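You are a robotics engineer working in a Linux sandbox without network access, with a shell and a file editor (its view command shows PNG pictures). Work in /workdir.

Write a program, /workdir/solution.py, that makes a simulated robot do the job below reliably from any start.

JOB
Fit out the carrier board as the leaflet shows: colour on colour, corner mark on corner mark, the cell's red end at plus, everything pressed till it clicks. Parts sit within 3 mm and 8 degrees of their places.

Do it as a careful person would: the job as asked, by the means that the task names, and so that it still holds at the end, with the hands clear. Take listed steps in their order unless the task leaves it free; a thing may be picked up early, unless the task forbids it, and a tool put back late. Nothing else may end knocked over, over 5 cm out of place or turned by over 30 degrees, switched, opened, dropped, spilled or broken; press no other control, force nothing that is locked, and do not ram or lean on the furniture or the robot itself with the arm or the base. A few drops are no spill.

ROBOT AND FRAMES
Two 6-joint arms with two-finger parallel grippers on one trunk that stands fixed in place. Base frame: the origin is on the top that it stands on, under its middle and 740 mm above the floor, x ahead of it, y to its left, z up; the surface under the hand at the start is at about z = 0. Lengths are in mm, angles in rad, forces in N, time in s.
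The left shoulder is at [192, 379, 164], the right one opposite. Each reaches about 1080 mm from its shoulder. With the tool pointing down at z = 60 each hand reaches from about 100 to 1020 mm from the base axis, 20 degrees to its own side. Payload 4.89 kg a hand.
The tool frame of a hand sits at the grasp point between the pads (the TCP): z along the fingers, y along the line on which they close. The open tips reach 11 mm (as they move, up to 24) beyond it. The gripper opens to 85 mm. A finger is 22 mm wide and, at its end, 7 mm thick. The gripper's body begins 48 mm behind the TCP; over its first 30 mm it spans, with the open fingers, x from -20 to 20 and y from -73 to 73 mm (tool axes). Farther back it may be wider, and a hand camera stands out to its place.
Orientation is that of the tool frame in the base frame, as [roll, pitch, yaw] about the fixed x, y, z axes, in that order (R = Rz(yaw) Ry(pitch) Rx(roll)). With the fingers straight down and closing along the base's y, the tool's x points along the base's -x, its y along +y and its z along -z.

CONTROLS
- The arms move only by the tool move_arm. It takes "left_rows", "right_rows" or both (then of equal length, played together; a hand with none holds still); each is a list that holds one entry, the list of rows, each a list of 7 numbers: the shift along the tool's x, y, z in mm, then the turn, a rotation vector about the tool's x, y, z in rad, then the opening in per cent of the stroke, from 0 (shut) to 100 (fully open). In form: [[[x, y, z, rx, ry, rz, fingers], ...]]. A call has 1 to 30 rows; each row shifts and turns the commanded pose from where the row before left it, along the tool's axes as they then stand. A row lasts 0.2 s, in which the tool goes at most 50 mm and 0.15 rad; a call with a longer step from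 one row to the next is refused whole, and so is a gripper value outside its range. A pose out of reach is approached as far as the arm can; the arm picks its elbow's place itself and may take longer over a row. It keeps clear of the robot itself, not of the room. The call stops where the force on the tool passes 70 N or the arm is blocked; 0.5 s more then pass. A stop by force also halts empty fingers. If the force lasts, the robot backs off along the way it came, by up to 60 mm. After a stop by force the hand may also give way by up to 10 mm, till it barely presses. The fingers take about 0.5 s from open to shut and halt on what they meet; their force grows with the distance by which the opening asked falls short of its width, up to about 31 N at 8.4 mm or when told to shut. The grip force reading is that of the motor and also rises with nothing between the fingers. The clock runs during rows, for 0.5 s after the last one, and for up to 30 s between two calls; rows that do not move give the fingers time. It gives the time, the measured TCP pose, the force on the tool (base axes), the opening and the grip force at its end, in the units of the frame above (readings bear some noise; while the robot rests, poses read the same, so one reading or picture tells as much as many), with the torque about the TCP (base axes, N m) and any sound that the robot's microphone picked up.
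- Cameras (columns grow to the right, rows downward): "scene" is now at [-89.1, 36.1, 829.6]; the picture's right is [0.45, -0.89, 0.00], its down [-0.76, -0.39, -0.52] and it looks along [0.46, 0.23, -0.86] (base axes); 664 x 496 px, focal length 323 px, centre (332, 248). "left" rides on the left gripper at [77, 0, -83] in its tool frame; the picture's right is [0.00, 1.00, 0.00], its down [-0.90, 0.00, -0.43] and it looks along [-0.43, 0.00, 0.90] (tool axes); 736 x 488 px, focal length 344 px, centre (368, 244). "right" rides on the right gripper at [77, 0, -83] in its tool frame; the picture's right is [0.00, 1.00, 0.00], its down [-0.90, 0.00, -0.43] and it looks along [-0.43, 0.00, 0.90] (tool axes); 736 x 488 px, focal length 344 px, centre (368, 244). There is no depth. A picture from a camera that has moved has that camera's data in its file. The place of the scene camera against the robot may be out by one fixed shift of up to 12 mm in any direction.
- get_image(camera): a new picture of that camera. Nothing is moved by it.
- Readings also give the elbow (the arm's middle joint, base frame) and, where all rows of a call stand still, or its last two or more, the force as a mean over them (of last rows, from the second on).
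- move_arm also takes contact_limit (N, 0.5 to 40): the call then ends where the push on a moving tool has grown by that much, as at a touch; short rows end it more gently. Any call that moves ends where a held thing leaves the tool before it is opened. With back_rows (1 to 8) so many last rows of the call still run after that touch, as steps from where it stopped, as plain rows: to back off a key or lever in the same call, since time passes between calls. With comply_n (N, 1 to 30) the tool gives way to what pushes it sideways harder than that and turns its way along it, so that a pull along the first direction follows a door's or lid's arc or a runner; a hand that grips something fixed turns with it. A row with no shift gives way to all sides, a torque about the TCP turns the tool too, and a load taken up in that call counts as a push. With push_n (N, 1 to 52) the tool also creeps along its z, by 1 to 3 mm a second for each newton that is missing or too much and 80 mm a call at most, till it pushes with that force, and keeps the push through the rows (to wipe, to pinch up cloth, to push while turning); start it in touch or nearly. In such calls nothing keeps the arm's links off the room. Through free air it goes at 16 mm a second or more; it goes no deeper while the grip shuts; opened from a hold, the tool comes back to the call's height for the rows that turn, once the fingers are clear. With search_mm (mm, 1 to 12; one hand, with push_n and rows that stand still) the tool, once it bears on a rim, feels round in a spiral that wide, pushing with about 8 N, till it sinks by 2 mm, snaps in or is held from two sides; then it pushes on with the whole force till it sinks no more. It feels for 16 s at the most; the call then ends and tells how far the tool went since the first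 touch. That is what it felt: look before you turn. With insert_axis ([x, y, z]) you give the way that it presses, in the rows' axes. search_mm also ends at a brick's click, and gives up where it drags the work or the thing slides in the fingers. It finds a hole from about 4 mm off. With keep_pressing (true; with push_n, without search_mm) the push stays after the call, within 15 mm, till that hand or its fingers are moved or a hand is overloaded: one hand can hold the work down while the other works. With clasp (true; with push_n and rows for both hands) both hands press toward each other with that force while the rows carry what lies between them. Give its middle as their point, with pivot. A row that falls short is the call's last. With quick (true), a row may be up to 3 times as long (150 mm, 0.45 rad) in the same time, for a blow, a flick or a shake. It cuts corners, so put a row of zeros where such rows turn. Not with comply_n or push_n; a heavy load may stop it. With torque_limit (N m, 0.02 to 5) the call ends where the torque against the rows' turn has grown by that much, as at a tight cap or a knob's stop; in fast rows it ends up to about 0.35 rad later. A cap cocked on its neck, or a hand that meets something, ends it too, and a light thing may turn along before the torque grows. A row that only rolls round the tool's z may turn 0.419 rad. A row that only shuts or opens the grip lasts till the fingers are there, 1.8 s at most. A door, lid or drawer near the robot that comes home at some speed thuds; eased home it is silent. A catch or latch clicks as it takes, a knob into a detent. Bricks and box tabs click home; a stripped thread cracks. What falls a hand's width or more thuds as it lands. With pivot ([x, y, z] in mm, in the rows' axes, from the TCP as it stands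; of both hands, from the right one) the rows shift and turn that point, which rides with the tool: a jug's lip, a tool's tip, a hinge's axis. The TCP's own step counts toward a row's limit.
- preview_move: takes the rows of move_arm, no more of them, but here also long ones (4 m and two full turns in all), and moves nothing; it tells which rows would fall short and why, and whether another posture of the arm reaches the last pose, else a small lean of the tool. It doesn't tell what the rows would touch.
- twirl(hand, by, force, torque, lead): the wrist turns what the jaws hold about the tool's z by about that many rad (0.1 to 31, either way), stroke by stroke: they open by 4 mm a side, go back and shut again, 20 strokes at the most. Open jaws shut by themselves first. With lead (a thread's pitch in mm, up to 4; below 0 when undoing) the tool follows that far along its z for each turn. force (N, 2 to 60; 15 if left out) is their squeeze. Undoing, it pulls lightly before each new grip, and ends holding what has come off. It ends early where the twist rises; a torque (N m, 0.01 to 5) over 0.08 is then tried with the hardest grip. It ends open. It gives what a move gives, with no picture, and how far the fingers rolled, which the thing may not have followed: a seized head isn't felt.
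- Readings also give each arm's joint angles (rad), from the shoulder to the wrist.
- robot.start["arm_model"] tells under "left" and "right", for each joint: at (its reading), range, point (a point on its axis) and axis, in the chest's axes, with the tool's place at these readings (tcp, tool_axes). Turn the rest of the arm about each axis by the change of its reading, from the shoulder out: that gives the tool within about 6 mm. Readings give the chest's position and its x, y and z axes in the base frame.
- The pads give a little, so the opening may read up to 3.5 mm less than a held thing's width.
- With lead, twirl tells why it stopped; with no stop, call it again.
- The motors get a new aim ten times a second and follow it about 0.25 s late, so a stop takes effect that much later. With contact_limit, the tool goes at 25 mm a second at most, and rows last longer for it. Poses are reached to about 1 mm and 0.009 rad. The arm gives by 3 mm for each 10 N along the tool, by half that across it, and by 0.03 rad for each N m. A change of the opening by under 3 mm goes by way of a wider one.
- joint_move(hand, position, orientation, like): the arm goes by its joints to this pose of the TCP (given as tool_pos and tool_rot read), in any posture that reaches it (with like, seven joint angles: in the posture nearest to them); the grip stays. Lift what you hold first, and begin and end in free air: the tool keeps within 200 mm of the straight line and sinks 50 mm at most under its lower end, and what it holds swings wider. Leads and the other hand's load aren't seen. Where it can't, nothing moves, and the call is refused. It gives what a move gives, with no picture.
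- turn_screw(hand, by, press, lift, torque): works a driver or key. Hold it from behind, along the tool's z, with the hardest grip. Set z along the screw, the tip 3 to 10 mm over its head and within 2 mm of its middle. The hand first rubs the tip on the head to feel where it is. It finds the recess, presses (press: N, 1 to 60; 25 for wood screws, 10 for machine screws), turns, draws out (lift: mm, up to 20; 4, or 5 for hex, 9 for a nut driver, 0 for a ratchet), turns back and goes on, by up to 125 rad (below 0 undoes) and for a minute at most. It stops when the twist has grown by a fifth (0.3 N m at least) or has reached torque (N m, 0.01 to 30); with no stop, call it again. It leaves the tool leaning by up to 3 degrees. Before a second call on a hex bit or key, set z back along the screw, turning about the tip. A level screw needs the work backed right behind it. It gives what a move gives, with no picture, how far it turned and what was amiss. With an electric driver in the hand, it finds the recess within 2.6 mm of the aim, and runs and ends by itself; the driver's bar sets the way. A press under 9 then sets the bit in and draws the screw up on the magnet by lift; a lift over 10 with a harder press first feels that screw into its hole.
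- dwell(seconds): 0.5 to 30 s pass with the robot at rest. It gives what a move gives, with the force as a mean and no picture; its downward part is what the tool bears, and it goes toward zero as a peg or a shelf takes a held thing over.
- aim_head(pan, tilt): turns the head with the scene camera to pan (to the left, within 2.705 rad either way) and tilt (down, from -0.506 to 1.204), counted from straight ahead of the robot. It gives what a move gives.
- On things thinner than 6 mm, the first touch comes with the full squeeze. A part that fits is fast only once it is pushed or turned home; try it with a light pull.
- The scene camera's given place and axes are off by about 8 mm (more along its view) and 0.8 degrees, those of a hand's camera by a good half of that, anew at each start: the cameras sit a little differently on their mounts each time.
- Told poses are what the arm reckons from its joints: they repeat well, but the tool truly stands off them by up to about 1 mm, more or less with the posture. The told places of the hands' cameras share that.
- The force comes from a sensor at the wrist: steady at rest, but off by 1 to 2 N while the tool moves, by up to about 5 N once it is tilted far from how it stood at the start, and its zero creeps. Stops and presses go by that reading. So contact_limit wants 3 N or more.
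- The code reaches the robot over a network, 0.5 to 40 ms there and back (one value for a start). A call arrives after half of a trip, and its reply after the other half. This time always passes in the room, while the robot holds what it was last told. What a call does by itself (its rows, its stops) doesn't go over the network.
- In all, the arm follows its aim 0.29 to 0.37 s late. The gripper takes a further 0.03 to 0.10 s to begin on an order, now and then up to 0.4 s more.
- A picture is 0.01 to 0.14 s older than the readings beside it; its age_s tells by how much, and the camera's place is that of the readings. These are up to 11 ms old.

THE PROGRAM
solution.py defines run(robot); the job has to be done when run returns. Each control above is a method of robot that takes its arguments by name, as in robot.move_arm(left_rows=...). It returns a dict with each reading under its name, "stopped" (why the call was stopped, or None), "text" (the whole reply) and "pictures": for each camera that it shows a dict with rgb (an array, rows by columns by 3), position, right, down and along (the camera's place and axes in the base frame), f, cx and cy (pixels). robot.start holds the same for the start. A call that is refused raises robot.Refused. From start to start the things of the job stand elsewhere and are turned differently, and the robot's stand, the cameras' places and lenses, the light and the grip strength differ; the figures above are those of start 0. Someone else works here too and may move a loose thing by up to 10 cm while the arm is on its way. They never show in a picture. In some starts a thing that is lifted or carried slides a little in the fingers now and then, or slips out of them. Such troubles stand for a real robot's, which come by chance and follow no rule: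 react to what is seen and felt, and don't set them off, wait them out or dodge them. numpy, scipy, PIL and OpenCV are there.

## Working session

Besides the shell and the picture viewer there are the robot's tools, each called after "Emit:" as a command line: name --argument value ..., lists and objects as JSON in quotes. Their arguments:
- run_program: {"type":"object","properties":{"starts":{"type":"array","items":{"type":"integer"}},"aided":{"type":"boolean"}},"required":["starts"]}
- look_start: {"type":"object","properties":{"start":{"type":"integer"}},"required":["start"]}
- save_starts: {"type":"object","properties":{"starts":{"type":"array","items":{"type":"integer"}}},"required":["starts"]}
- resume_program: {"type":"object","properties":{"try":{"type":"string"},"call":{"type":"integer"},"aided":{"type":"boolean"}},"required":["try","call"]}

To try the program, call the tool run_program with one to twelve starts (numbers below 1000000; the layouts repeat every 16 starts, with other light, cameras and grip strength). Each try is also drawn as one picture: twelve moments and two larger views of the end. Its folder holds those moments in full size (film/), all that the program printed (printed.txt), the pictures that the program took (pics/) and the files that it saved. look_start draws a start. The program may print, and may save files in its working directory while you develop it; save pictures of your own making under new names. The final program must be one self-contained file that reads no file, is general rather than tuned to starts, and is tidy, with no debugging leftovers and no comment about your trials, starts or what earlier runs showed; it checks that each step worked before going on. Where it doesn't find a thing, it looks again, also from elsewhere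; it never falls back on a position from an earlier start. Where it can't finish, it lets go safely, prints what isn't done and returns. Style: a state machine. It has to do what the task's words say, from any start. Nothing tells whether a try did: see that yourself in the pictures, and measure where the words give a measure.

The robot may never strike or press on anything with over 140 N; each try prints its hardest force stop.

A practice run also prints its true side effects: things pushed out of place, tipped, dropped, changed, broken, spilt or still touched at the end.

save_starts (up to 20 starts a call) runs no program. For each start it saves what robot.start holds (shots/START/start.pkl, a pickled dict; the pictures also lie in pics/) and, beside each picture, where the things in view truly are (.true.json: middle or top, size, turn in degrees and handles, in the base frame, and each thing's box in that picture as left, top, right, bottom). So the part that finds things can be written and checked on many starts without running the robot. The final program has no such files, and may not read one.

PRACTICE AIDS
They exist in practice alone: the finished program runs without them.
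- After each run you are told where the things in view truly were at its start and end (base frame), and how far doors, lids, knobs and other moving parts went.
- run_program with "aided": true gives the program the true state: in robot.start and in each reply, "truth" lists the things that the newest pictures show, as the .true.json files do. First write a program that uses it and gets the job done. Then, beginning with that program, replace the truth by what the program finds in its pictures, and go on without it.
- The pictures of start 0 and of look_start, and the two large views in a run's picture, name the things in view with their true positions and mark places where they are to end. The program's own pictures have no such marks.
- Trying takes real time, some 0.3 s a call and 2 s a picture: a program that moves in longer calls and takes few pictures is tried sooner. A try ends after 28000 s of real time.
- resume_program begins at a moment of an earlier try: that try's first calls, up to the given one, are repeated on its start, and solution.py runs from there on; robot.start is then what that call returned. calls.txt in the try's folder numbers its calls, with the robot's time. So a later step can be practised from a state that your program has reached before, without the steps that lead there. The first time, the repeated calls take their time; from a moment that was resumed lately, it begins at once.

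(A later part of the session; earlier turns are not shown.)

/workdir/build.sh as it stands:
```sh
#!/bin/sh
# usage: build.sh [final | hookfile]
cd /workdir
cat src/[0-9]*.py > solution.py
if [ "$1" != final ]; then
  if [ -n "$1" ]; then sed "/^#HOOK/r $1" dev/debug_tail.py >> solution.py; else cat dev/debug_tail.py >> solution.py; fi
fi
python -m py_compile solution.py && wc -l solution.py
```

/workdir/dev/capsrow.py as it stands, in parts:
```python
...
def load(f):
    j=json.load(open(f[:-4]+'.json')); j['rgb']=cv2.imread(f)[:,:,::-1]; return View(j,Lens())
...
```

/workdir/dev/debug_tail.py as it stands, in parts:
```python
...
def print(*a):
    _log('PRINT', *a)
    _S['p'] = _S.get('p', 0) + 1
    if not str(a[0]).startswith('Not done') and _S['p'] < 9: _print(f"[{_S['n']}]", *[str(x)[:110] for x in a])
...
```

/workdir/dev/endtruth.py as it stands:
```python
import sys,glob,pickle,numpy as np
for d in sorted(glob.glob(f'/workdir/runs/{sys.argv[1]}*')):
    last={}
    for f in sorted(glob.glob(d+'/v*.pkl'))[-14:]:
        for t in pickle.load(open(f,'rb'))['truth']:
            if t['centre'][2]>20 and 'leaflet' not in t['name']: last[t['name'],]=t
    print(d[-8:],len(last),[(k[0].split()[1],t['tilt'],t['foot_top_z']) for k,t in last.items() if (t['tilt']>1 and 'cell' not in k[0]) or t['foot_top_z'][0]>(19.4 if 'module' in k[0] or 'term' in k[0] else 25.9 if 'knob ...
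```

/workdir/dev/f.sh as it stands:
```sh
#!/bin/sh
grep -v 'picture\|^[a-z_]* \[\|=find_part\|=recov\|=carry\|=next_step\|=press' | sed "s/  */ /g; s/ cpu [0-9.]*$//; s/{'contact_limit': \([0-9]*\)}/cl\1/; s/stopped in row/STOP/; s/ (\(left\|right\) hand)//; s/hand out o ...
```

View /workdir/pics/a.png

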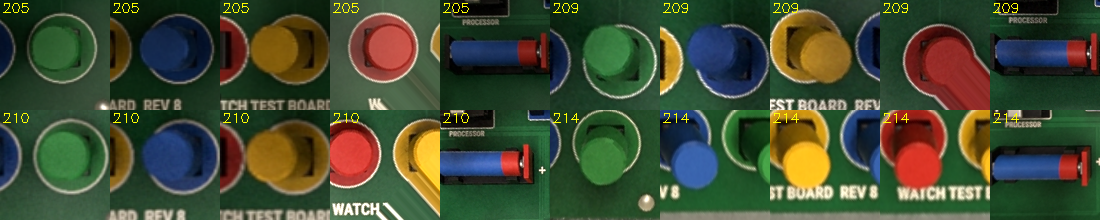

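Emit:
run_program --starts '[209,210,172,173,174,175,176,179,184,185,186,190]' --aided true

```text
start 209: the program ran to its end; ended at 1076 s after 633 calls; force stops 0; side effects: none; picture: runs/040_start209/film.png
truly, at the start (base frame, mm): green carrier board middle [382.0, -59.0, 18.0], turned -89.0 degrees; teal radio module middle [575.0, 209.0, 7.0], turned -133.0 degrees; black processor module middle [221.0, 81.0, 7.0], turned -75.0 degrees; blue display module middle [372.0, 422.0, 7.0], turned -111.0 degrees; purple motion sensor module middle [303.0, 300.0, 10.0], turned -124.0 degrees; red pulse sensor module middle [516.0, -64.0, 6.0], turned 74.0 degrees; white charging module middle [202.0, 10.0, 7.0], turned -62.0 degrees; yellow clock module middle [155.0, 210.0, 7.0], turned 116.0 degrees; orange vibration module middle [205.0, 287.0, 7.0], turned 75.0 degrees; grey buzzer module middle [333.0, 145.0, 14.0], turned 36.0 degrees; green terminal block middle [348.0, -312.0, 14.0], turned 15.0 degrees; green terminal block middle [263.0, -441.0, 14.0], turned 132.0 degrees; knurled silver knob middle [322.0, -468.0, 12.0], turned 122.0 degrees; knurled silver knob middle [429.0, -363.0, 12.0], turned 142.0 degrees; yellow button cap middle [483.0, -341.0, 9.0], turned 23.0 degrees; blue button cap middle [514.0, -205.0, 5.0], turned 163.0 degrees
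truly, at the end (base frame, mm): green carrier board middle [382.0, -59.0, 18.0], turned -89.0 degrees; teal radio module middle [432.0, 48.0, 25.0], turned -89.0 degrees; black processor module middle [431.0, -6.0, 25.0], turned -89.0 degrees; blue display module middle [434.0, -70.0, 25.0], turned -89.0 degrees; purple motion sensor module middle [435.0, -128.0, 24.0], turned -89.0 degrees; red pulse sensor module middle [436.0, -174.0, 25.0], turned -90.0 degrees; white charging module middle [374.0, 47.0, 25.0], turned -89.0 degrees; yellow clock module middle [377.0, -89.0, 25.0], turned -89.0 degrees; orange vibration module middle [377.0, -133.0, 25.0], turned -89.0 degrees; grey buzzer module middle [378.0, -175.0, 28.0], turned -89.0 degrees; green terminal block middle [319.0, 16.0, 29.0], turned 90.0 degrees; green terminal block middle [318.0, 54.0, 29.0], turned -89.0 degrees; knurled silver knob middle [319.0, -28.0, 33.0], turned -161.0 degrees; knurled silver knob middle [320.0, -66.0, 33.0], turned -173.0 degrees; red button cap middle [321.0, -102.0, 28.0], turned -14.0 degrees; yellow button cap middle [321.0, -128.0, 28.0], turned 60.0 degrees
[287] The clock slipped out of the fingers.
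[314] The clock slipped out of the fingers.
fitted 18 calls 633 sim 1076.1 real 1543 cpu 170

start 210: the program ran to its end; ended at 970 s after 600 calls; force stops 0; side effects: none; picture: runs/040_start210/film.png
truly, at the start (base frame, mm): green carrier board middle [380.0, -66.0, 18.0], turned -98.0 degrees; teal radio module middle [296.0, 293.0, 11.0], turned -177.0 degrees; black processor module middle [278.0, 425.0, 7.0], turned 33.0 degrees; blue display module middle [162.0, 142.0, 7.0], turned 30.0 degrees; purple motion sensor module middle [196.0, -84.0, 6.0], turned -60.0 degrees; red pulse sensor module middle [586.0, 305.0, 6.0], turned -64.0 degrees; white charging module middle [233.0, 7.0, 7.0], turned 75.0 degrees; yellow clock module middle [266.0, 164.0, 11.0], turned 86.0 degrees; orange vibration module middle [85.0, 274.0, 7.0], turned 107.0 degrees; grey buzzer module middle [399.0, 183.0, 14.0], turned -58.0 degrees; green terminal block middle [327.0, -266.0, 14.0], turned 47.0 degrees; knurled silver knob middle [395.0, -268.0, 12.0], turned 144.0 degrees; blue lithium cell middle [486.0, -279.0, 11.0], turned 68.0 degrees; test board leaflet middle [655.0, -122.0, 133.0], turned -91.0 degrees; knob tray middle [370.0, -370.0, 6.0], turned -90.0 degrees; module tray middle [370.0, 230.0, 6.0], turned -90.0 degrees
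truly, at the end (base frame, mm): green carrier board middle [380.0, -66.0, 18.0], turned -98.0 degrees; teal radio module middle [446.0, 32.0, 25.0], turned -98.0 degrees; black processor module middle [437.0, -22.0, 25.0], turned -98.0 degrees; blue display module middle [430.0, -85.0, 25.0], turned -98.0 degrees; purple motion sensor module middle [422.0, -143.0, 24.0], turned -98.0 degrees; red pulse sensor module middle [417.0, -188.0, 25.0], turned -98.0 degrees; white charging module middle [389.0, 39.0, 25.0], turned -98.0 degrees; yellow clock module middle [371.0, -95.0, 25.0], turned -98.0 degrees; orange vibration module middle [365.0, -139.0, 25.0], turned -98.0 degrees; grey buzzer module middle [358.0, -181.0, 28.0], turned -98.0 degrees; green terminal block middle [334.0, 55.0, 29.0], turned -97.0 degrees; green terminal block middle [329.0, 17.0, 29.0], turned 82.0 degrees; knurled silver knob middle [318.0, -64.0, 33.0], turned 176.0 degrees; knurled silver knob middle [323.0, -26.0, 33.0], turned -97.0 degrees; yellow button cap middle [310.0, -126.0, 28.0], turned 93.0 degrees; blue button cap middle [306.0, -151.0, 28.0], turned 15.0 degrees
[379] The terminal block slipped out of the fingers.
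fitted 18 calls 600 sim 969.8 real 1410 cpu 125

start 172: the program ran to its end; ended at 1124 s after 627 calls; force stops 0; side effects: none; picture: runs/040_start172/film.png
truly, at the start (base frame, mm): green carrier board middle [311.0, -87.0, 18.0], turned 164.0 degrees; teal radio module middle [515.0, -123.0, 7.0], turned 26.0 degrees; black processor module middle [288.0, 111.0, 10.0], turned -100.0 degrees; blue display module middle [587.0, 275.0, 7.0], turned 30.0 degrees; purple motion sensor module middle [169.0, 112.0, 6.0], turned 158.0 degrees; red pulse sensor module middle [307.0, 403.0, 6.0], turned 0.0 degrees; white charging module middle [170.0, 206.0, 7.0], turned -38.0 degrees; yellow clock module middle [404.0, 80.0, 7.0], turned 51.0 degrees; orange vibration module middle [198.0, 346.0, 7.0], turned 53.0 degrees; grey buzzer module middle [334.0, 304.0, 14.0], turned 154.0 degrees; green terminal block middle [525.0, -212.0, 10.0], turned 46.0 degrees; green terminal block middle [444.0, -341.0, 14.0], turned 49.0 degrees; knurled silver knob middle [365.0, -279.0, 12.0], turned -164.0 degrees; blue button cap middle [483.0, -281.0, 9.0], turned 52.0 degrees; blue lithium cell middle [385.0, -354.0, 11.0], turned -23.0 degrees; test board leaflet middle [655.0, -70.0, 133.0], turned -90.0 degrees
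truly, at the end (base frame, mm): green carrier board middle [311.0, -87.0, 18.0], turned 164.0 degrees; teal radio module middle [399.0, -165.0, 25.0], turned 164.0 degrees; black processor module middle [347.0, -149.0, 25.0], turned 164.0 degrees; blue display module middle [285.0, -134.0, 25.0], turned 164.0 degrees; purple motion sensor module middle [229.0, -117.0, 24.0], turned 164.0 degrees; red pulse sensor module middle [185.0, -105.0, 25.0], turned 163.0 degrees; white charging module middle [414.0, -110.0, 25.0], turned 164.0 degrees; yellow clock module middle [283.0, -73.0, 25.0], turned 164.0 degrees; orange vibration module middle [241.0, -61.0, 25.0], turned 163.0 degrees; grey buzzer module middle [201.0, -49.0, 28.0], turned 165.0 degrees; green terminal block middle [437.0, -58.0, 29.0], turned -16.0 degrees; green terminal block middle [401.0, -48.0, 29.0], turned 164.0 degrees; knurled silver knob middle [359.0, -36.0, 33.0], turned -125.0 degrees; knurled silver knob middle [322.0, -25.0, 33.0], turned -68.0 degrees; yellow button cap middle [262.0, -9.0, 28.0], turned -21.0 degrees; blue button cap middle [237.0, -1.0, 28.0], turned 63.0 degrees
fitted 18 calls 627 sim 1123.7 real 1480 cpu 165

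start 173: the program ran to its end; ended at 951 s after 590 calls; force stops 0; side effects: none; picture: runs/040_start173/film.png
truly, at the start (base frame, mm): green carrier board middle [312.0, 77.0, 18.0], turned -176.0 degrees; teal radio module middle [485.0, 280.0, 11.0], turned -65.0 degrees; black processor module middle [652.0, 316.0, 7.0], turned -4.0 degrees; blue display module middle [157.0, 248.0, 7.0], turned -129.0 degrees; purple motion sensor module middle [355.0, 258.0, 10.0], turned 142.0 degrees; red pulse sensor module middle [372.0, 412.0, 10.0], turned -120.0 degrees; white charging module middle [508.0, 161.0, 7.0], turned -155.0 degrees; orange vibration module middle [415.0, 311.0, 11.0], turned 85.0 degrees; grey buzzer module middle [529.0, 217.0, 10.0], turned -126.0 degrees; green terminal block middle [213.0, -261.0, 10.0], turned -6.0 degrees; green terminal block middle [406.0, -378.0, 14.0], turned -154.0 degrees; knurled silver knob middle [276.0, -90.0, 8.0], turned 124.0 degrees; knurled silver knob middle [423.0, -194.0, 12.0], turned -12.0 degrees; yellow button cap middle [507.0, -14.0, 5.0], turned -59.0 degrees; blue button cap middle [478.0, -176.0, 9.0], turned -83.0 degrees; green button cap middle [498.0, -100.0, 5.0], turned 96.0 degrees
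truly, at the end (base frame, mm): green carrier board middle [312.0, 77.0, 18.0], turned -176.0 degrees; teal radio module middle [422.0, 33.0, 25.0], turned -176.0 degrees; black processor module middle [367.0, 31.0, 26.0], turned -177.0 degrees; blue display module middle [304.0, 24.0, 25.0], turned -176.0 degrees; purple motion sensor module middle [246.0, 20.0, 24.0], turned -176.0 degrees; red pulse sensor module middle [200.0, 17.0, 25.0], turned -176.0 degrees; white charging module middle [417.0, 90.0, 25.0], turned -176.0 degrees; yellow clock module middle [282.0, 81.0, 25.0], turned -177.0 degrees; orange vibration module middle [238.0, 77.0, 25.0], turned -176.0 degrees; grey buzzer module middle [196.0, 75.0, 28.0], turned -176.0 degrees; green terminal block middle [421.0, 147.0, 29.0], turned 4.0 degrees; knurled silver knob middle [302.0, 138.0, 33.0], turned 139.0 degrees; knurled silver knob middle [340.0, 141.0, 33.0], turned 26.0 degrees; yellow button cap middle [240.0, 134.0, 28.0], turned -31.0 degrees; blue lithium cell middle [349.0, 86.0, 29.0], turned -176.0 degrees; module tray middle [370.0, 330.0, 6.0], turned -90.0 degrees
fitted 18 calls 590 sim 950.8 real 1356 cpu 130

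start 174: the program ran to its end; ended at 1179 s after 653 calls; force stops 0; side effects: none; picture: runs/040_start174/film.png
truly, at the start (base frame, mm): green carrier board middle [287.0, 20.0, 18.0], turned -89.0 degrees; teal radio module middle [367.0, 429.0, 11.0], turned 174.0 degrees; black processor module middle [149.0, 140.0, 7.0], turned 5.0 degrees; blue display module middle [287.0, 391.0, 11.0], turned 52.0 degrees; purple motion sensor module middle [262.0, 241.0, 10.0], turned -118.0 degrees; red pulse sensor module middle [463.0, 264.0, 6.0], turned -51.0 degrees; yellow clock module middle [471.0, 400.0, 7.0], turned -69.0 degrees; orange vibration module middle [90.0, 204.0, 7.0], turned 98.0 degrees; grey buzzer module middle [82.0, 130.0, 10.0], turned 166.0 degrees; green terminal block middle [117.0, -144.0, 10.0], turned 161.0 degrees; knurled silver knob middle [128.0, -49.0, 8.0], turned 132.0 degrees; knurled silver knob middle [390.0, -283.0, 12.0], turned 85.0 degrees; yellow button cap middle [115.0, -239.0, 5.0], turned -12.0 degrees; blue lithium cell middle [347.0, -335.0, 11.0], turned 75.0 degrees; test board leaflet middle [542.0, -42.0, 133.0], turned -88.0 degrees; knob tray middle [270.0, -270.0, 6.0], turned -90.0 degrees
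truly, at the end (base frame, mm): green carrier board middle [287.0, 20.0, 18.0], turned -89.0 degrees; teal radio module middle [337.0, 127.0, 25.0], turned -89.0 degrees; black processor module middle [336.0, 73.0, 25.0], turned -89.0 degrees; blue display module middle [340.0, 9.0, 25.0], turned -89.0 degrees; purple motion sensor module middle [340.0, -49.0, 24.0], turned -89.0 degrees; red pulse sensor module middle [341.0, -95.0, 25.0], turned -89.0 degrees; white charging module middle [279.0, 126.0, 25.0], turned -90.0 degrees; yellow clock module middle [282.0, -10.0, 25.0], turned -89.0 degrees; orange vibration module middle [283.0, -54.0, 25.0], turned -89.0 degrees; grey buzzer module middle [284.0, -96.0, 28.0], turned -90.0 degrees; green terminal block middle [223.0, 133.0, 29.0], turned 91.0 degrees; green terminal block middle [224.0, 95.0, 29.0], turned 91.0 degrees; knurled silver knob middle [225.0, 13.0, 33.0], turned 152.0 degrees; knurled silver knob middle [225.0, 51.0, 33.0], turned 146.0 degrees; red button cap middle [226.0, -23.0, 28.0], turned -124.0 degrees; yellow button cap middle [227.0, -49.0, 28.0], turned 53.0 degrees
fitted 18 calls 653 sim 1179.0 real 1580 cpu 153

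start 175: the program ran to its end; ended at 1016 s after 597 calls; force stops 0; side effects: none; picture: runs/040_start175/film.png
truly, at the start (base frame, mm): green carrier board middle [380.0, -20.0, 18.0], turned -90.0 degrees; teal radio module middle [283.0, 266.0, 11.0], turned -134.0 degrees; black processor module middle [426.0, 358.0, 11.0], turned -78.0 degrees; blue display module middle [163.0, 204.0, 7.0], turned 10.0 degrees; purple motion sensor module middle [254.0, 134.0, 6.0], turned 32.0 degrees; red pulse sensor module middle [516.0, 96.0, 6.0], turned 151.0 degrees; white charging module middle [319.0, 417.0, 8.0], turned -127.0 degrees; orange vibration module middle [538.0, 315.0, 7.0], turned 95.0 degrees; grey buzzer module middle [404.0, 202.0, 14.0], turned 55.0 degrees; green terminal block middle [399.0, -391.0, 14.0], turned -13.0 degrees; green terminal block middle [198.0, -109.0, 10.0], turned 9.0 degrees; knurled silver knob middle [516.0, -166.0, 8.0], turned -172.0 degrees; knurled silver knob middle [344.0, -212.0, 12.0], turned 0.0 degrees; blue button cap middle [504.0, -73.0, 5.0], turned 46.0 degrees; blue lithium cell middle [466.0, -226.0, 11.0], turned -148.0 degrees; test board leaflet middle [651.0, -65.0, 133.0], turned -91.0 degrees
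truly, at the end (base frame, mm): green carrier board middle [380.0, -20.0, 18.0], turned -90.0 degrees; teal radio module middle [432.0, 86.0, 25.0], turned -90.0 degrees; black processor module middle [430.0, 32.0, 25.0], turned -90.0 degrees; blue display module middle [432.0, -32.0, 25.0], turned -90.0 degrees; purple motion sensor module middle [432.0, -90.0, 24.0], turned -90.0 degrees; red pulse sensor module middle [432.0, -136.0, 25.0], turned -90.0 degrees; white charging module middle [374.0, 86.0, 25.0], turned -90.0 degrees; yellow clock module middle [374.0, -50.0, 25.0], turned -90.0 degrees; orange vibration module middle [374.0, -94.0, 25.0], turned -90.0 degrees; grey buzzer module middle [374.0, -136.0, 28.0], turned -90.0 degrees; green terminal block middle [318.0, 56.0, 29.0], turned 90.0 degrees; green terminal block middle [318.0, 94.0, 29.0], turned 90.0 degrees; knurled silver knob middle [318.0, 12.0, 33.0], turned -148.0 degrees; knurled silver knob middle [318.0, -26.0, 33.0], turned 27.0 degrees; blue button cap middle [318.0, -114.0, 28.0], turned 78.0 degrees; blue lithium cell middle [374.0, 18.0, 29.0], turned -90.0 degrees
[283] The clock slipped out of the fingers.
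fitted 18 calls 597 sim 1015.9 real 1396 cpu 142

start 176: the program ran to its end; ended at 970 s after 632 calls; force stops 0; side effects: none; picture: runs/040_start176/film.png
truly, at the start (base frame, mm): green carrier board middle [502.0, 318.0, 18.0], turned -135.0 degrees; teal radio module middle [423.0, 443.0, 7.0], turned -24.0 degrees; black processor module middle [780.0, 579.0, 11.0], turned 92.0 degrees; blue display module middle [819.0, 710.0, 7.0], turned -167.0 degrees; purple motion sensor module middle [476.0, 678.0, 6.0], turned -157.0 degrees; red pulse sensor module middle [935.0, 406.0, 6.0], turned -153.0 degrees; white charging module middle [644.0, 591.0, 11.0], turned 45.0 degrees; yellow clock module middle [891.0, 351.0, 7.0], turned 5.0 degrees; orange vibration module middle [729.0, 654.0, 11.0], turned -25.0 degrees; grey buzzer module middle [446.0, 541.0, 10.0], turned -162.0 degrees; green terminal block middle [187.0, -59.0, 10.0], turned -123.0 degrees; knurled silver knob middle [23.0, 180.0, 8.0], turned 44.0 degrees; knurled silver knob middle [273.0, -29.0, 12.0], turned 26.0 degrees; red button cap middle [570.0, 199.0, 5.0], turned -73.0 degrees; yellow button cap middle [294.0, 400.0, 5.0], turned -179.0 degrees; blue button cap middle [499.0, 143.0, 5.0], turned -173.0 degrees
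truly, at the end (base frame, mm): green carrier board middle [502.0, 318.0, 18.0], turned -135.0 degrees; teal radio module middle [614.0, 356.0, 25.0], turned -134.0 degrees; black processor module middle [575.0, 320.0, 25.0], turned -135.0 degrees; blue display module middle [531.0, 273.0, 25.0], turned -135.0 degrees; purple motion sensor module middle [490.0, 232.0, 24.0], turned -135.0 degrees; red pulse sensor module middle [457.0, 200.0, 25.0], turned -134.0 degrees; white charging module middle [573.0, 397.0, 25.0], turned -135.0 degrees; yellow clock module middle [477.0, 301.0, 25.0], turned -135.0 degrees; orange vibration module middle [446.0, 270.0, 25.0], turned -135.0 degrees; grey buzzer module middle [416.0, 240.0, 28.0], turned -135.0 degrees; green terminal block middle [539.0, 443.0, 29.0], turned 45.0 degrees; green terminal block middle [512.0, 416.0, 29.0], turned 45.0 degrees; knurled silver knob middle [481.0, 385.0, 33.0], turned -29.0 degrees; knurled silver knob middle [454.0, 358.0, 33.0], turned 32.0 degrees; red button cap middle [429.0, 332.0, 28.0], turned -18.0 degrees; yellow button cap middle [410.0, 314.0, 28.0], turned 166.0 degrees
[66] The display slipped out of the fingers.
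fitted 18 calls 632 sim 970.4 real 1403 cpu 135

start 179: the program ran to its end; ended at 1494 s after 793 calls; force stops 0; side effects: none; picture: runs/040_start179/film.png
truly, at the start (base frame, mm): green carrier board middle [316.0, 529.0, 18.0], turned -144.0 degrees; teal radio module middle [230.0, 798.0, 10.0], turned -11.0 degrees; black processor module middle [274.0, 739.0, 11.0], turned 102.0 degrees; blue display module middle [390.0, 815.0, 11.0], turned 150.0 degrees; purple motion sensor module middle [99.0, 816.0, 6.0], turned 151.0 degrees; red pulse sensor module middle [461.0, 872.0, 10.0], turned 84.0 degrees; white charging module middle [333.0, 1036.0, 7.0], turned -37.0 degrees; yellow clock module middle [484.0, 944.0, 10.0], turned 89.0 degrees; orange vibration module middle [408.0, 1008.0, 7.0], turned -79.0 degrees; grey buzzer module middle [325.0, 883.0, 14.0], turned 30.0 degrees; green terminal block middle [497.0, 228.0, 14.0], turned -115.0 degrees; green terminal block middle [520.0, 281.0, 10.0], turned 97.0 degrees; knurled silver knob middle [123.0, 172.0, 8.0], turned -141.0 degrees; knurled silver knob middle [346.0, 145.0, 12.0], turned 165.0 degrees; red button cap middle [534.0, 403.0, 5.0], turned 17.0 degrees; blue button cap middle [490.0, 162.0, 9.0], turned -73.0 degrees
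truly, at the end (base frame, mm): green carrier board middle [316.0, 529.0, 18.0], turned -144.0 degrees; teal radio module middle [432.0, 550.0, 25.0], turned -144.0 degrees; black processor module middle [387.0, 520.0, 25.0], turned -143.0 degrees; blue display module middle [337.0, 480.0, 25.0], turned -143.0 degrees; purple motion sensor module middle [290.0, 446.0, 24.0], turned -143.0 degrees; white charging module middle [398.0, 596.0, 25.0], turned -144.0 degrees; yellow clock module middle [288.0, 516.0, 25.0], turned -145.0 degrees; orange vibration module middle [253.0, 490.0, 25.0], turned -143.0 degrees; grey buzzer module middle [219.0, 465.0, 28.0], turned -143.0 degrees; green terminal block middle [371.0, 646.0, 29.0], turned 36.0 degrees; green terminal block middle [341.0, 624.0, 29.0], turned -144.0 degrees; knurled silver knob middle [274.0, 575.0, 33.0], turned -29.0 degrees; knurled silver knob middle [305.0, 598.0, 33.0], turned -109.0 degrees; red button cap middle [245.0, 554.0, 28.0], turned -164.0 degrees; yellow button cap middle [224.0, 539.0, 28.0], turned 67.0 degrees; blue button cap middle [204.0, 523.0, 28.0], turned 136.0 degrees
[328] The buzzer slipped out of the fingers.
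[393] The buzzer slipped out of the fingers.
fitted 18 calls 793 sim 1493.5 real 1750 cpu 211

start 184: the program ran to its end; ended at 1040 s after 625 calls; force stops 0; side effects: none; picture: runs/040_start184/film.png
truly, at the start (base frame, mm): green carrier board middle [381.0, -57.0, 18.0], turned -93.0 degrees; teal radio module middle [324.0, 286.0, 11.0], turned 66.0 degrees; black processor module middle [462.0, 233.0, 11.0], turned 48.0 degrees; blue display module middle [657.0, 283.0, 7.0], turned 9.0 degrees; purple motion sensor module middle [167.0, 35.0, 6.0], turned 29.0 degrees; red pulse sensor module middle [311.0, 423.0, 6.0], turned 79.0 degrees; white charging module middle [220.0, 109.0, 9.0], turned -59.0 degrees; yellow clock module middle [233.0, 311.0, 10.0], turned 163.0 degrees; orange vibration module middle [568.0, 269.0, 7.0], turned 25.0 degrees; grey buzzer module middle [485.0, 331.0, 14.0], turned -58.0 degrees; green terminal block middle [526.0, -229.0, 10.0], turned 93.0 degrees; green terminal block middle [437.0, -238.0, 10.0], turned 152.0 degrees; knurled silver knob middle [294.0, -274.0, 12.0], turned 113.0 degrees; knurled silver knob middle [203.0, -529.0, 8.0], turned -126.0 degrees; blue lithium cell middle [468.0, -295.0, 11.0], turned 118.0 degrees; test board leaflet middle [657.0, -5.0, 133.0], turned -91.0 degrees
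truly, at the end (base frame, mm): green carrier board middle [381.0, -57.0, 18.0], turned -93.0 degrees; teal radio module middle [438.0, 47.0, 25.0], turned -92.0 degrees; black processor module middle [434.0, -7.0, 25.0], turned -93.0 degrees; blue display module middle [433.0, -71.0, 25.0], turned -93.0 degrees; purple motion sensor module middle [430.0, -129.0, 24.0], turned -92.0 degrees; red pulse sensor module middle [427.0, -175.0, 25.0], turned -93.0 degrees; white charging module middle [380.0, 49.0, 25.0], turned -94.0 degrees; yellow clock module middle [374.0, -87.0, 25.0], turned -95.0 degrees; orange vibration module middle [372.0, -130.0, 25.0], turned -93.0 degrees; grey buzzer module middle [369.0, -172.0, 28.0], turned -93.0 degrees; green terminal block middle [323.0, 22.0, 29.0], turned 87.0 degrees; green terminal block middle [325.0, 60.0, 29.0], turned -93.0 degrees; knurled silver knob middle [321.0, -22.0, 33.0], turned 144.0 degrees; knurled silver knob middle [319.0, -60.0, 33.0], turned -101.0 degrees; red button cap middle [317.0, -96.0, 28.0], turned 45.0 degrees; blue button cap middle [315.0, -148.0, 28.0], turned 172.0 degrees
[187] The motion sensor slipped out of the fingers.
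fitted 18 calls 625 sim 1039.9 real 1499 cpu 158

start 185: the program ran to its end; ended at 896 s after 569 calls; force stops 0; side effects: none; picture: runs/040_start185/film.png
truly, at the start (base frame, mm): green carrier board middle [371.0, 132.0, 18.0], turned -89.0 degrees; teal radio module middle [428.0, 395.0, 11.0], turned 29.0 degrees; black processor module middle [346.0, 433.0, 11.0], turned -147.0 degrees; blue display module middle [198.0, 257.0, 7.0], turned 175.0 degrees; purple motion sensor module middle [321.0, 325.0, 10.0], turned 92.0 degrees; red pulse sensor module middle [452.0, 468.0, 10.0], turned -72.0 degrees; yellow clock module middle [177.0, 608.0, 7.0], turned -2.0 degrees; orange vibration module middle [524.0, 342.0, 9.0], turned -130.0 degrees; grey buzzer module middle [265.0, 419.0, 14.0], turned 106.0 degrees; green terminal block middle [516.0, 187.0, 10.0], turned -7.0 degrees; green terminal block middle [410.0, -232.0, 14.0], turned 138.0 degrees; knurled silver knob middle [253.0, -108.0, 12.0], turned 143.0 degrees; knurled silver knob middle [201.0, 22.0, 8.0], turned 113.0 degrees; red button cap middle [580.0, -138.0, 5.0], turned -33.0 degrees; blue button cap middle [360.0, -356.0, 5.0], turned 24.0 degrees; blue lithium cell middle [474.0, -208.0, 11.0], turned 92.0 degrees
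truly, at the end (base frame, mm): green carrier board middle [371.0, 132.0, 18.0], turned -89.0 degrees; teal radio module middle [421.0, 238.0, 25.0], turned -90.0 degrees; black processor module middle [420.0, 184.0, 25.0], turned -89.0 degrees; blue display module middle [423.0, 120.0, 25.0], turned -89.0 degrees; purple motion sensor module middle [424.0, 62.0, 24.0], turned -90.0 degrees; red pulse sensor module middle [425.0, 16.0, 25.0], turned -89.0 degrees; white charging module middle [364.0, 238.0, 25.0], turned -89.0 degrees; yellow clock module middle [366.0, 102.0, 25.0], turned -89.0 degrees; orange vibration module middle [366.0, 58.0, 25.0], turned -90.0 degrees; grey buzzer module middle [367.0, 16.0, 28.0], turned -90.0 degrees; green terminal block middle [307.0, 245.0, 29.0], turned -89.0 degrees; green terminal block middle [308.0, 207.0, 29.0], turned -89.0 degrees; knurled silver knob middle [309.0, 125.0, 33.0], turned 174.0 degrees; knurled silver knob middle [309.0, 163.0, 33.0], turned 112.0 degrees; yellow button cap middle [310.0, 63.0, 28.0], turned -53.0 degrees; green button cap middle [311.0, 11.0, 28.0], turned -81.0 degrees
fitted 18 calls 569 sim 896.2 real 1340 cpu 127

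start 186: the program ran to its end; ended at 1140 s after 649 calls; force stops 0; side effects: none; picture: runs/040_start186/film.png
truly, at the start (base frame, mm): green carrier board middle [377.0, -124.0, 18.0], turned -180.0 degrees; teal radio module middle [228.0, 27.0, 7.0], turned -74.0 degrees; black processor module middle [472.0, 310.0, 11.0], turned -170.0 degrees; blue display module middle [387.0, 20.0, 7.0], turned -22.0 degrees; purple motion sensor module middle [244.0, 329.0, 10.0], turned -95.0 degrees; red pulse sensor module middle [154.0, 171.0, 6.0], turned 122.0 degrees; white charging module middle [232.0, 90.0, 7.0], turned -22.0 degrees; yellow clock module middle [626.0, 251.0, 7.0], turned -102.0 degrees; orange vibration module middle [427.0, 178.0, 11.0], turned 29.0 degrees; grey buzzer module middle [294.0, 208.0, 14.0], turned 7.0 degrees; green terminal block middle [534.0, -280.0, 10.0], turned 87.0 degrees; green terminal block middle [390.0, -281.0, 14.0], turned 155.0 degrees; knurled silver knob middle [270.0, -379.0, 12.0], turned 175.0 degrees; blue lithium cell middle [601.0, -340.0, 7.0], turned 7.0 degrees; test board leaflet middle [650.0, -13.0, 133.0], turned -90.0 degrees; module tray middle [370.0, 230.0, 6.0], turned -90.0 degrees
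truly, at the end (base frame, mm): green carrier board middle [377.0, -124.0, 18.0], turned -180.0 degrees; teal radio module middle [483.0, -175.0, 25.0], turned -179.0 degrees; black processor module middle [429.0, -173.0, 25.0], turned -180.0 degrees; blue display module middle [365.0, -176.0, 25.0], turned -180.0 degrees; purple motion sensor module middle [307.0, -177.0, 24.0], turned -180.0 degrees; red pulse sensor module middle [261.0, -176.0, 25.0], turned -179.0 degrees; white charging module middle [482.0, -117.0, 25.0], turned -179.0 degrees; yellow clock module middle [346.0, -118.0, 25.0], turned -179.0 degrees; orange vibration module middle [302.0, -119.0, 25.0], turned -180.0 degrees; grey buzzer module middle [260.0, -119.0, 28.0], turned -179.0 degrees; green terminal block middle [452.0, -61.0, 29.0], turned -179.0 degrees; green terminal block middle [490.0, -61.0, 29.0], turned -179.0 degrees; knurled silver knob middle [408.0, -62.0, 33.0], turned -155.0 degrees; knurled silver knob middle [370.0, -62.0, 33.0], turned -155.0 degrees; blue lithium cell middle [414.0, -118.0, 29.0], turned -180.0 degrees; knob tray middle [370.0, -370.0, 6.0], turned -90.0 degrees
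[126] The radio slipped out of the fingers.
fitted 18 calls 649 sim 1140.4 real 1549 cpu 169

start 190: the program ran to its end; ended at 1338 s after 729 calls; force stops 0; side effects: none; picture: runs/040_start190/film.png
truly, at the start (base frame, mm): green carrier board middle [287.0, 20.0, 18.0], turned -89.0 degrees; teal radio module middle [367.0, 429.0, 11.0], turned 174.0 degrees; black processor module middle [149.0, 140.0, 7.0], turned 5.0 degrees; blue display module middle [287.0, 391.0, 11.0], turned 52.0 degrees; purple motion sensor module middle [262.0, 241.0, 10.0], turned -118.0 degrees; red pulse sensor module middle [463.0, 264.0, 6.0], turned -51.0 degrees; yellow clock module middle [471.0, 400.0, 7.0], turned -69.0 degrees; orange vibration module middle [90.0, 204.0, 7.0], turned 98.0 degrees; grey buzzer module middle [82.0, 130.0, 10.0], turned 166.0 degrees; green terminal block middle [117.0, -144.0, 10.0], turned 161.0 degrees; knurled silver knob middle [128.0, -49.0, 8.0], turned 132.0 degrees; knurled silver knob middle [390.0, -283.0, 12.0], turned 85.0 degrees; blue lithium cell middle [347.0, -335.0, 11.0], turned 75.0 degrees; test board leaflet middle [542.0, -42.0, 133.0], turned -88.0 degrees; module tray middle [270.0, 330.0, 6.0], turned -90.0 degrees; knob tray middle [270.0, -270.0, 6.0], turned -90.0 degrees
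truly, at the end (base frame, mm): green carrier board middle [287.0, 20.0, 18.0], turned -89.0 degrees; teal radio module middle [337.0, 127.0, 25.0], turned -89.0 degrees; black processor module middle [336.0, 73.0, 25.0], turned -89.0 degrees; blue display module middle [340.0, 9.0, 25.0], turned -89.0 degrees; purple motion sensor module middle [341.0, -49.0, 24.0], turned -89.0 degrees; red pulse sensor module middle [341.0, -95.0, 25.0], turned -89.0 degrees; white charging module middle [279.0, 126.0, 25.0], turned -88.0 degrees; yellow clock module middle [282.0, -10.0, 25.0], turned -88.0 degrees; orange vibration module middle [283.0, -54.0, 25.0], turned -89.0 degrees; grey buzzer module middle [284.0, -96.0, 28.0], turned -89.0 degrees; green terminal block middle [224.0, 95.0, 29.0], turned 91.0 degrees; green terminal block middle [223.0, 133.0, 29.0], turned 91.0 degrees; knurled silver knob middle [225.0, 51.0, 33.0], turned 147.0 degrees; knurled silver knob middle [225.0, 13.0, 33.0], turned 130.0 degrees; red button cap middle [226.0, -23.0, 28.0], turned -110.0 degrees; yellow button cap middle [227.0, -49.0, 28.0], turned 44.0 degrees
[350] choose_grasp: the fingers cannot get at the charger
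fitted 18 calls 729 sim 1338.1 real 1667 cpu 227
```

```bash
cd /workdir && ./build.sh final && cmp solution.py dev/good_final_b.py && echo same && wc -l solution.py && python dev/endtruth.py 040 | head -60
```

```text
2165 solution.py
same
2165 solution.py
start172 15 []
start173 14 [('processor', 2, [19.0, 33.0])]
start174 15 []
start175 15 []
start176 16 [('lithium', 11, [27.0, 44.0])]
start179 15 []
start184 14 []
start185 14 []
start186 16 [('lithium', 1, [28.0, 43.0])]
start190 15 []
start209 15 []
start210 15 []
```

```bash
cd /workdir && cat dev/endtruth.py; cat dev/step.sh; ls; ls tries 2>/dev/null | tail -20
```

```text
import sys,glob,pickle,numpy as np
for d in sorted(glob.glob(f'/workdir/runs/{sys.argv[1]}*')):
    last={}
    for f in sorted(glob.glob(d+'/v*.pkl'))[-14:]:
        for t in pickle.load(open(f,'rb'))['truth']:
            if t['centre'][2]>20 and 'leaflet' not in t['name']: last[t['name'],]=t
    print(d[-8:],len(last),[(k[0].split()[1],t['tilt'],t['foot_top_z']) for k,t in last.items() if (t['tilt']>1 and 'cell' not in k[0]) or t['foot_top_z'][0]>(19.4 if 'module' in k[0] or 'term' in k[0] else 25.9 if 'knob' in k[0] else 23.4)])
#!/bin/sh
# step.sh RUN START STEPINDEX
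awk -v k=$3 '/^next_step/{n++} n==k+1' /workdir/runs/$1_start$2/log.txt | /workdir/dev/f.sh ${4:-150}
__pycache__
build.sh
dev
pics
runs
shots
solution.py
src
start0
```

```bash
cd /workdir && dev/step.sh 040 173 1 170 | head -70; python - <<'E'
import pickle,glob
for s,n in (('173','processor'),('176','lithium'),('186','lithium')):
    d=f'/workdir/runs/040_start{s}'
    prev=None
    for f in sorted(glob.glob(d+'/v*.pkl')):
        for t in pickle.load(open(f,'rb'))['truth']:
            if n in t['name'] and t['centre'][2]>20:
                k=(t['centre'],t['tilt'],t['foot_top_z'])
                if k!=prev: print(s,f[-8:],t['name'],k)
                prev=k
E
```

```text
 78 l n28 [634.4 374. 79.9] F [-0.3 0.3 0. ] w85.2/85.0 g0 
 81 l n14 [671.4 376. 81.9] F [-0.5 0.1 -0.1] w85.2/85.0 g0 
 =inspect processor:0.56<[653.1 315.2 -0.4] y-4.6 t0.0> ERR [ 1.1 -0.8 -0.4] yaw -0.6 tt 0
 =choose_grasp left direct cost 2.3 w30 open 38 lean 0 [ 0. 0. -5.] <[-52. 50. 0.4] y-0.0 t0.0>
 84 l n30 [671.4 376. 81.8] F [-0.1 0.5 0. ] w37.9/38.0 g0 
 85 l n4 [653. 314.9 72.3] F [-0.3 0.6 -0.1] w37.9/38.0 g0 
 87 l n3 [653. 315.9 49.9] F [-0.2 0.3 0.3] w37.9/38.0 g0 
 88 l n9 [653.8 315.2 27.1] F [0. 0.7 0.5] w37.9/38.0 g0 cl5
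 89 l n3 [653.8 315.2 27.2] F [0. 0.4 0.9] w30.0/25.0 g11 
 =pick score=0.67 short=-0.66 within=6.46 <[653.4 315.3 -0.4] y-4.8 t0.0> ERR [ 1.4 -0.7 -0.4] yaw -0.8 tt 0
 90 l n7 [653.2 314.9 75.3] F [-0.2 0.3 -0.1] w30.0/25.0 g11 
 92 r n26 [ 296.1 -664.6 221. ] F [-1. 0. -0.2] w50.4/50.0 g0 
 94 l n30 [510.4 303.4 75. ] F [-0.3 0.8 -0.1] w30.0/25.0 g11 
 95 l n23 [365.6 32.1 74.2] F [0.1 0.5 0.1] w30.0/25.0 g10 
 =align slid=0 <[365.9 31.8 46.7] y-176.0 t0.3> ERR [-0. -0.2 -0.4] yaw 1.0 tt 0 moved [ 0.4 -0.4 -0.7] [-0.2 0.2 -0.1] home <[368.2 30.5 18.6] y-176.1 t0.0>
 98 l n3 [368.1 30.4 58.6] F [-0.2 0.5 0.4] w30.0/25.0 g11 
 99 l n5 [367.3 30.3 52.4] F [-0.6 0.8 -0.4] w30.0/25.0 g11 cl4 STOP 5: touch
 100 l n3 [368.3 30.6 53.6] F [-0.2 0.5 0.2] w36.0/36.0 g0 
 101 l n6 [367.8 31.1 98.3] F [-0.3 0.5 -0.2] w36.0/36.0 g0 
 =insert short=1.26
 =check_seat score=0.77 <[368.3 29.8 25.7] y-176.6 t5.9> ERR [ 1.4 -0.9 0.1] yaw 0.4 tt 7
 104 l n26 [368.1 29.2 68.5] F [ 0. -0.2 0.2] w19.9/20.5 g0 
 105 l n8 [368.7 29.4 59.7] F [-2.5 -0.4 5.7] w20.4/20.5 g1 cl12
 106 l n6 [368.6 29.6 53.4] F [-3.6 1.9 25.1] w22.3/20.5 g5 {'push_n': 28.0} heard: snap
 107 l n6 [367.6 30.3 54.1] F [ 0.1 -0.1 -0.2] w19.9/20.5 g0 {'push_n': 2.0, 'comply_n': 1.5} STOP 4: the held thing left the tool
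 108 l n2 [367.5 30.2 70. ] F [ 0. 0.1 -0.2] w19.9/20.5 g0 
 109 l n5 [368.5 30.4 98.1] F [-0.1 0. -0.2] w50.4/50.0 g0 
 =check_seat score=0.80 <[368.2 30.6 19.4] y-176.7 t1.9> ERR [ 1. -0.4 0.8] yaw 0.3 tt 2
173 0096.pkl black processor module ([366.0, 32.0, 54.0], 0, [47.0, 61.0])
173 0102.pkl black processor module ([367.0, 30.0, 32.0], 7, [23.0, 42.0])
173 0110.pkl black processor module ([367.0, 31.0, 26.0], 2, [18.0, 33.0])
173 0506.pkl black processor module ([367.0, 31.0, 26.0], 2, [19.0, 33.0])
176 0614.pkl blue lithium cell ([524.0, 347.0, 56.0], 11, [48.0, 65.0])
176 0620.pkl blue lithium cell ([525.0, 349.0, 36.0], 11, [27.0, 44.0])
186 0637.pkl blue lithium cell ([414.0, -117.0, 36.0], 1, [28.0, 43.0])
```

```bash
cd /workdir && grep -ho "heard: .*" runs/040_start*/log.txt runs/038_start*/log.txt | sed 's/STOP.*//' | sort | uniq -c | sort -rn | head; dev/step.sh 040 176 17 170 | tail -25; dev/step.sh 040 186 17 170 | tail -15
```

```text
    282 heard: snap
     94 heard: snap stopped in row 6 (right hand): it sank and bears again, or is held from two sides
     54 heard: snap stopped in row 6 (left hand): it sank and bears again, or is held from two sides
      1 heard: snap stopped in row 5 (right hand): touch
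      1 heard: snap stopped in row 5 (left hand): the held thing left the tool
 601 r n5 [244.7 84. 85.5] F [-0.7 0. -0.3] w19.6/20.0 g0 
 =inspect cell:0.74<[249.9 22.5 3.4] y53.1 t0.0> truth?
 =choose_grasp left direct cost 3.2 w14 open 22 lean 0 [ 0. 0. -4.] <[-38. -6. 4.3] y-0.0 t0.0>
 604 r n9 [ 242.8 -134.9 382.8] F [ 0.9 0. -0.9] w19.6/20.0 g0 
 606 l n24 [249.7 23. 75.4] F [ 0.1 0.4 -0.4] w22.1/22.0 g0 
 608 l n3 [248. 22. 53.] F [ 0.5 0.3 -0.1] w22.1/22.0 g0 
 609 l n9 [248.1 22.1 31.1] F [1. 0.6 0.1] w22.1/22.0 g0 cl5
 610 l n3 [248.1 22.1 31.2] F [0.7 1.1 2.3] w13.6/9.0 g12 
 =pick score=0.83 short=0.05 within=3.95 <[248.2 22.3 3.3] y52.9 t0.0> ERR [-0.8 -0.6 0.3] yaw -0.1 tt 11
 611 l n6 [247.6 22.5 76.2] F [ 0.4 0.3 -0.8] w13.6/9.0 g11 
 613 l n28 [524.5 348.2 75.7] F [ 0.5 0.4 -0.6] w13.6/9.0 g11 
 =align slid=0 <[523.6 347. 48. ] y-135.5 t0.4> ERR [-0.5 -0.1 -0.3] yaw 0.5 tt 11 moved [ 1.6 -0.1 0. ] [ 0. -0.3 -0. ] home <[524. 348.2 22.2] y-135.2 t0.0>
 616 l n3 [525.3 349.1 65.8] F [ 0.5 0.1 -0.5] w13.6/9.0 g11 
 617 l n8 [525.5 349.6 55.1] F [1. 0.1 0.6] w13.6/9.0 g10 cl4 STOP 8: touch
 618 l n3 [525.5 349.6 55. ] F [ 0.8 0.2 -0.1] w20.0/20.0 g0 
 619 l n6 [524.6 349.1 99.8] F [ 0.5 0.2 -0.9] w20.0/20.0 g0 
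 =insert short=0.43
 =check_seat score=0.90 <[524.3 347.7 28.1] y-135.2 t4.3> ERR [-1.1 -1. 0.9] yaw -0.2 tt 11
 622 l n8 [523.7 348.1 73.3] F [ 0.2 0.4 -0.3] w0.0/0.0 g20 
 623 l n5 [523.5 347.9 66.1] F [-0.4 -0.3 4.1] w0.0/0.0 g15 cl12
 624 l n6 [523.8 347.9 59.9] F [-4. 1.5 24.9] w0.0/0.0 g16 {'push_n': 25.0} heard: snap
 625 l n6 [523.2 348.1 60.1] F [2. 1.2 3.1] w0.0/0.0 g15 {'push_n': 2.0, 'comply_n': 1.5}
 626 l n2 [523. 347.8 76.1] F [ 0.5 -0.2 -0.8] w0.0/0.0 g20 
 627 l n5 [523.5 348. 105.9] F [ 0.2 0.3 -0.4] w50.4/50.0 g0 
 =check_seat score=0.98 <[524.1 348. 21.8] y-135.2 t1.2> truth?
 630 r n27 [ 415.4 -117.6 76.8] F [-1.1 -0.5 -0.4] w14.1/9.0 g16 
 =align slid=0 <[ 414.2 -117.6 49. ] y-179.7 t0.1> truth? moved [-1.2 0.1 0.1] [-0. 0.2 0.1] home <[ 413.7 -117.5 22.3] y-179.6 t0.0>
 633 r n3 [ 414.2 -117.4 65.7] F [-1. 0. 0.6] w14.1/9.0 g16 
 634 r n8 [ 413.9 -117.4 55.3] F [-0.6 0.3 0.8] w14.1/9.0 g15 cl4 STOP 8: touch
 635 r n3 [ 414.8 -117.4 55.5] F [-0.1 -0.1 0.5] w19.9/20.0 g0 
 636 r n6 [ 415.2 -117.4 100.8] F [-0.3 0.2 0.1] w19.9/20.0 g0 
 =insert short=0.50
 =check_seat score=0.85 <[ 413.6 -117.5 28.2] y-180.0 t0.6> ERR [-0.4 -0.5 -0.1] yaw 0.0 tt 1
 639 r n8 [ 414. -117.3 73.5] F [-0.3 0.3 1.3] w0.0/0.0 g32 
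 640 r n5 [ 414.3 -117.2 66.1] F [-1.5 -0.5 3.5] w0.0/0.0 g32 cl12
 641 r n6 [ 414.2 -116.7 59.6] F [-3.9 -0.2 23.7] w0.0/0.0 g30 {'push_n': 25.0} heard: snap
 642 r n6 [ 412.8 -116.8 59.9] F [-1. 0.5 1.9] w0.0/0.0 g32 {'push_n': 2.0, 'comply_n': 1.5}
 643 r n2 [ 412.4 -117.1 75.9] F [-0.8 0.7 0.1] w0.0/0.0 g32 
 644 r n5 [ 413.2 -117.2 106. ] F [-0.4 0.3 0.9] w50.0/50.0 g0 
 =check_seat score=0.98 <[ 413.6 -117.8 22.1] y-179.8 t0.2> truth?
```

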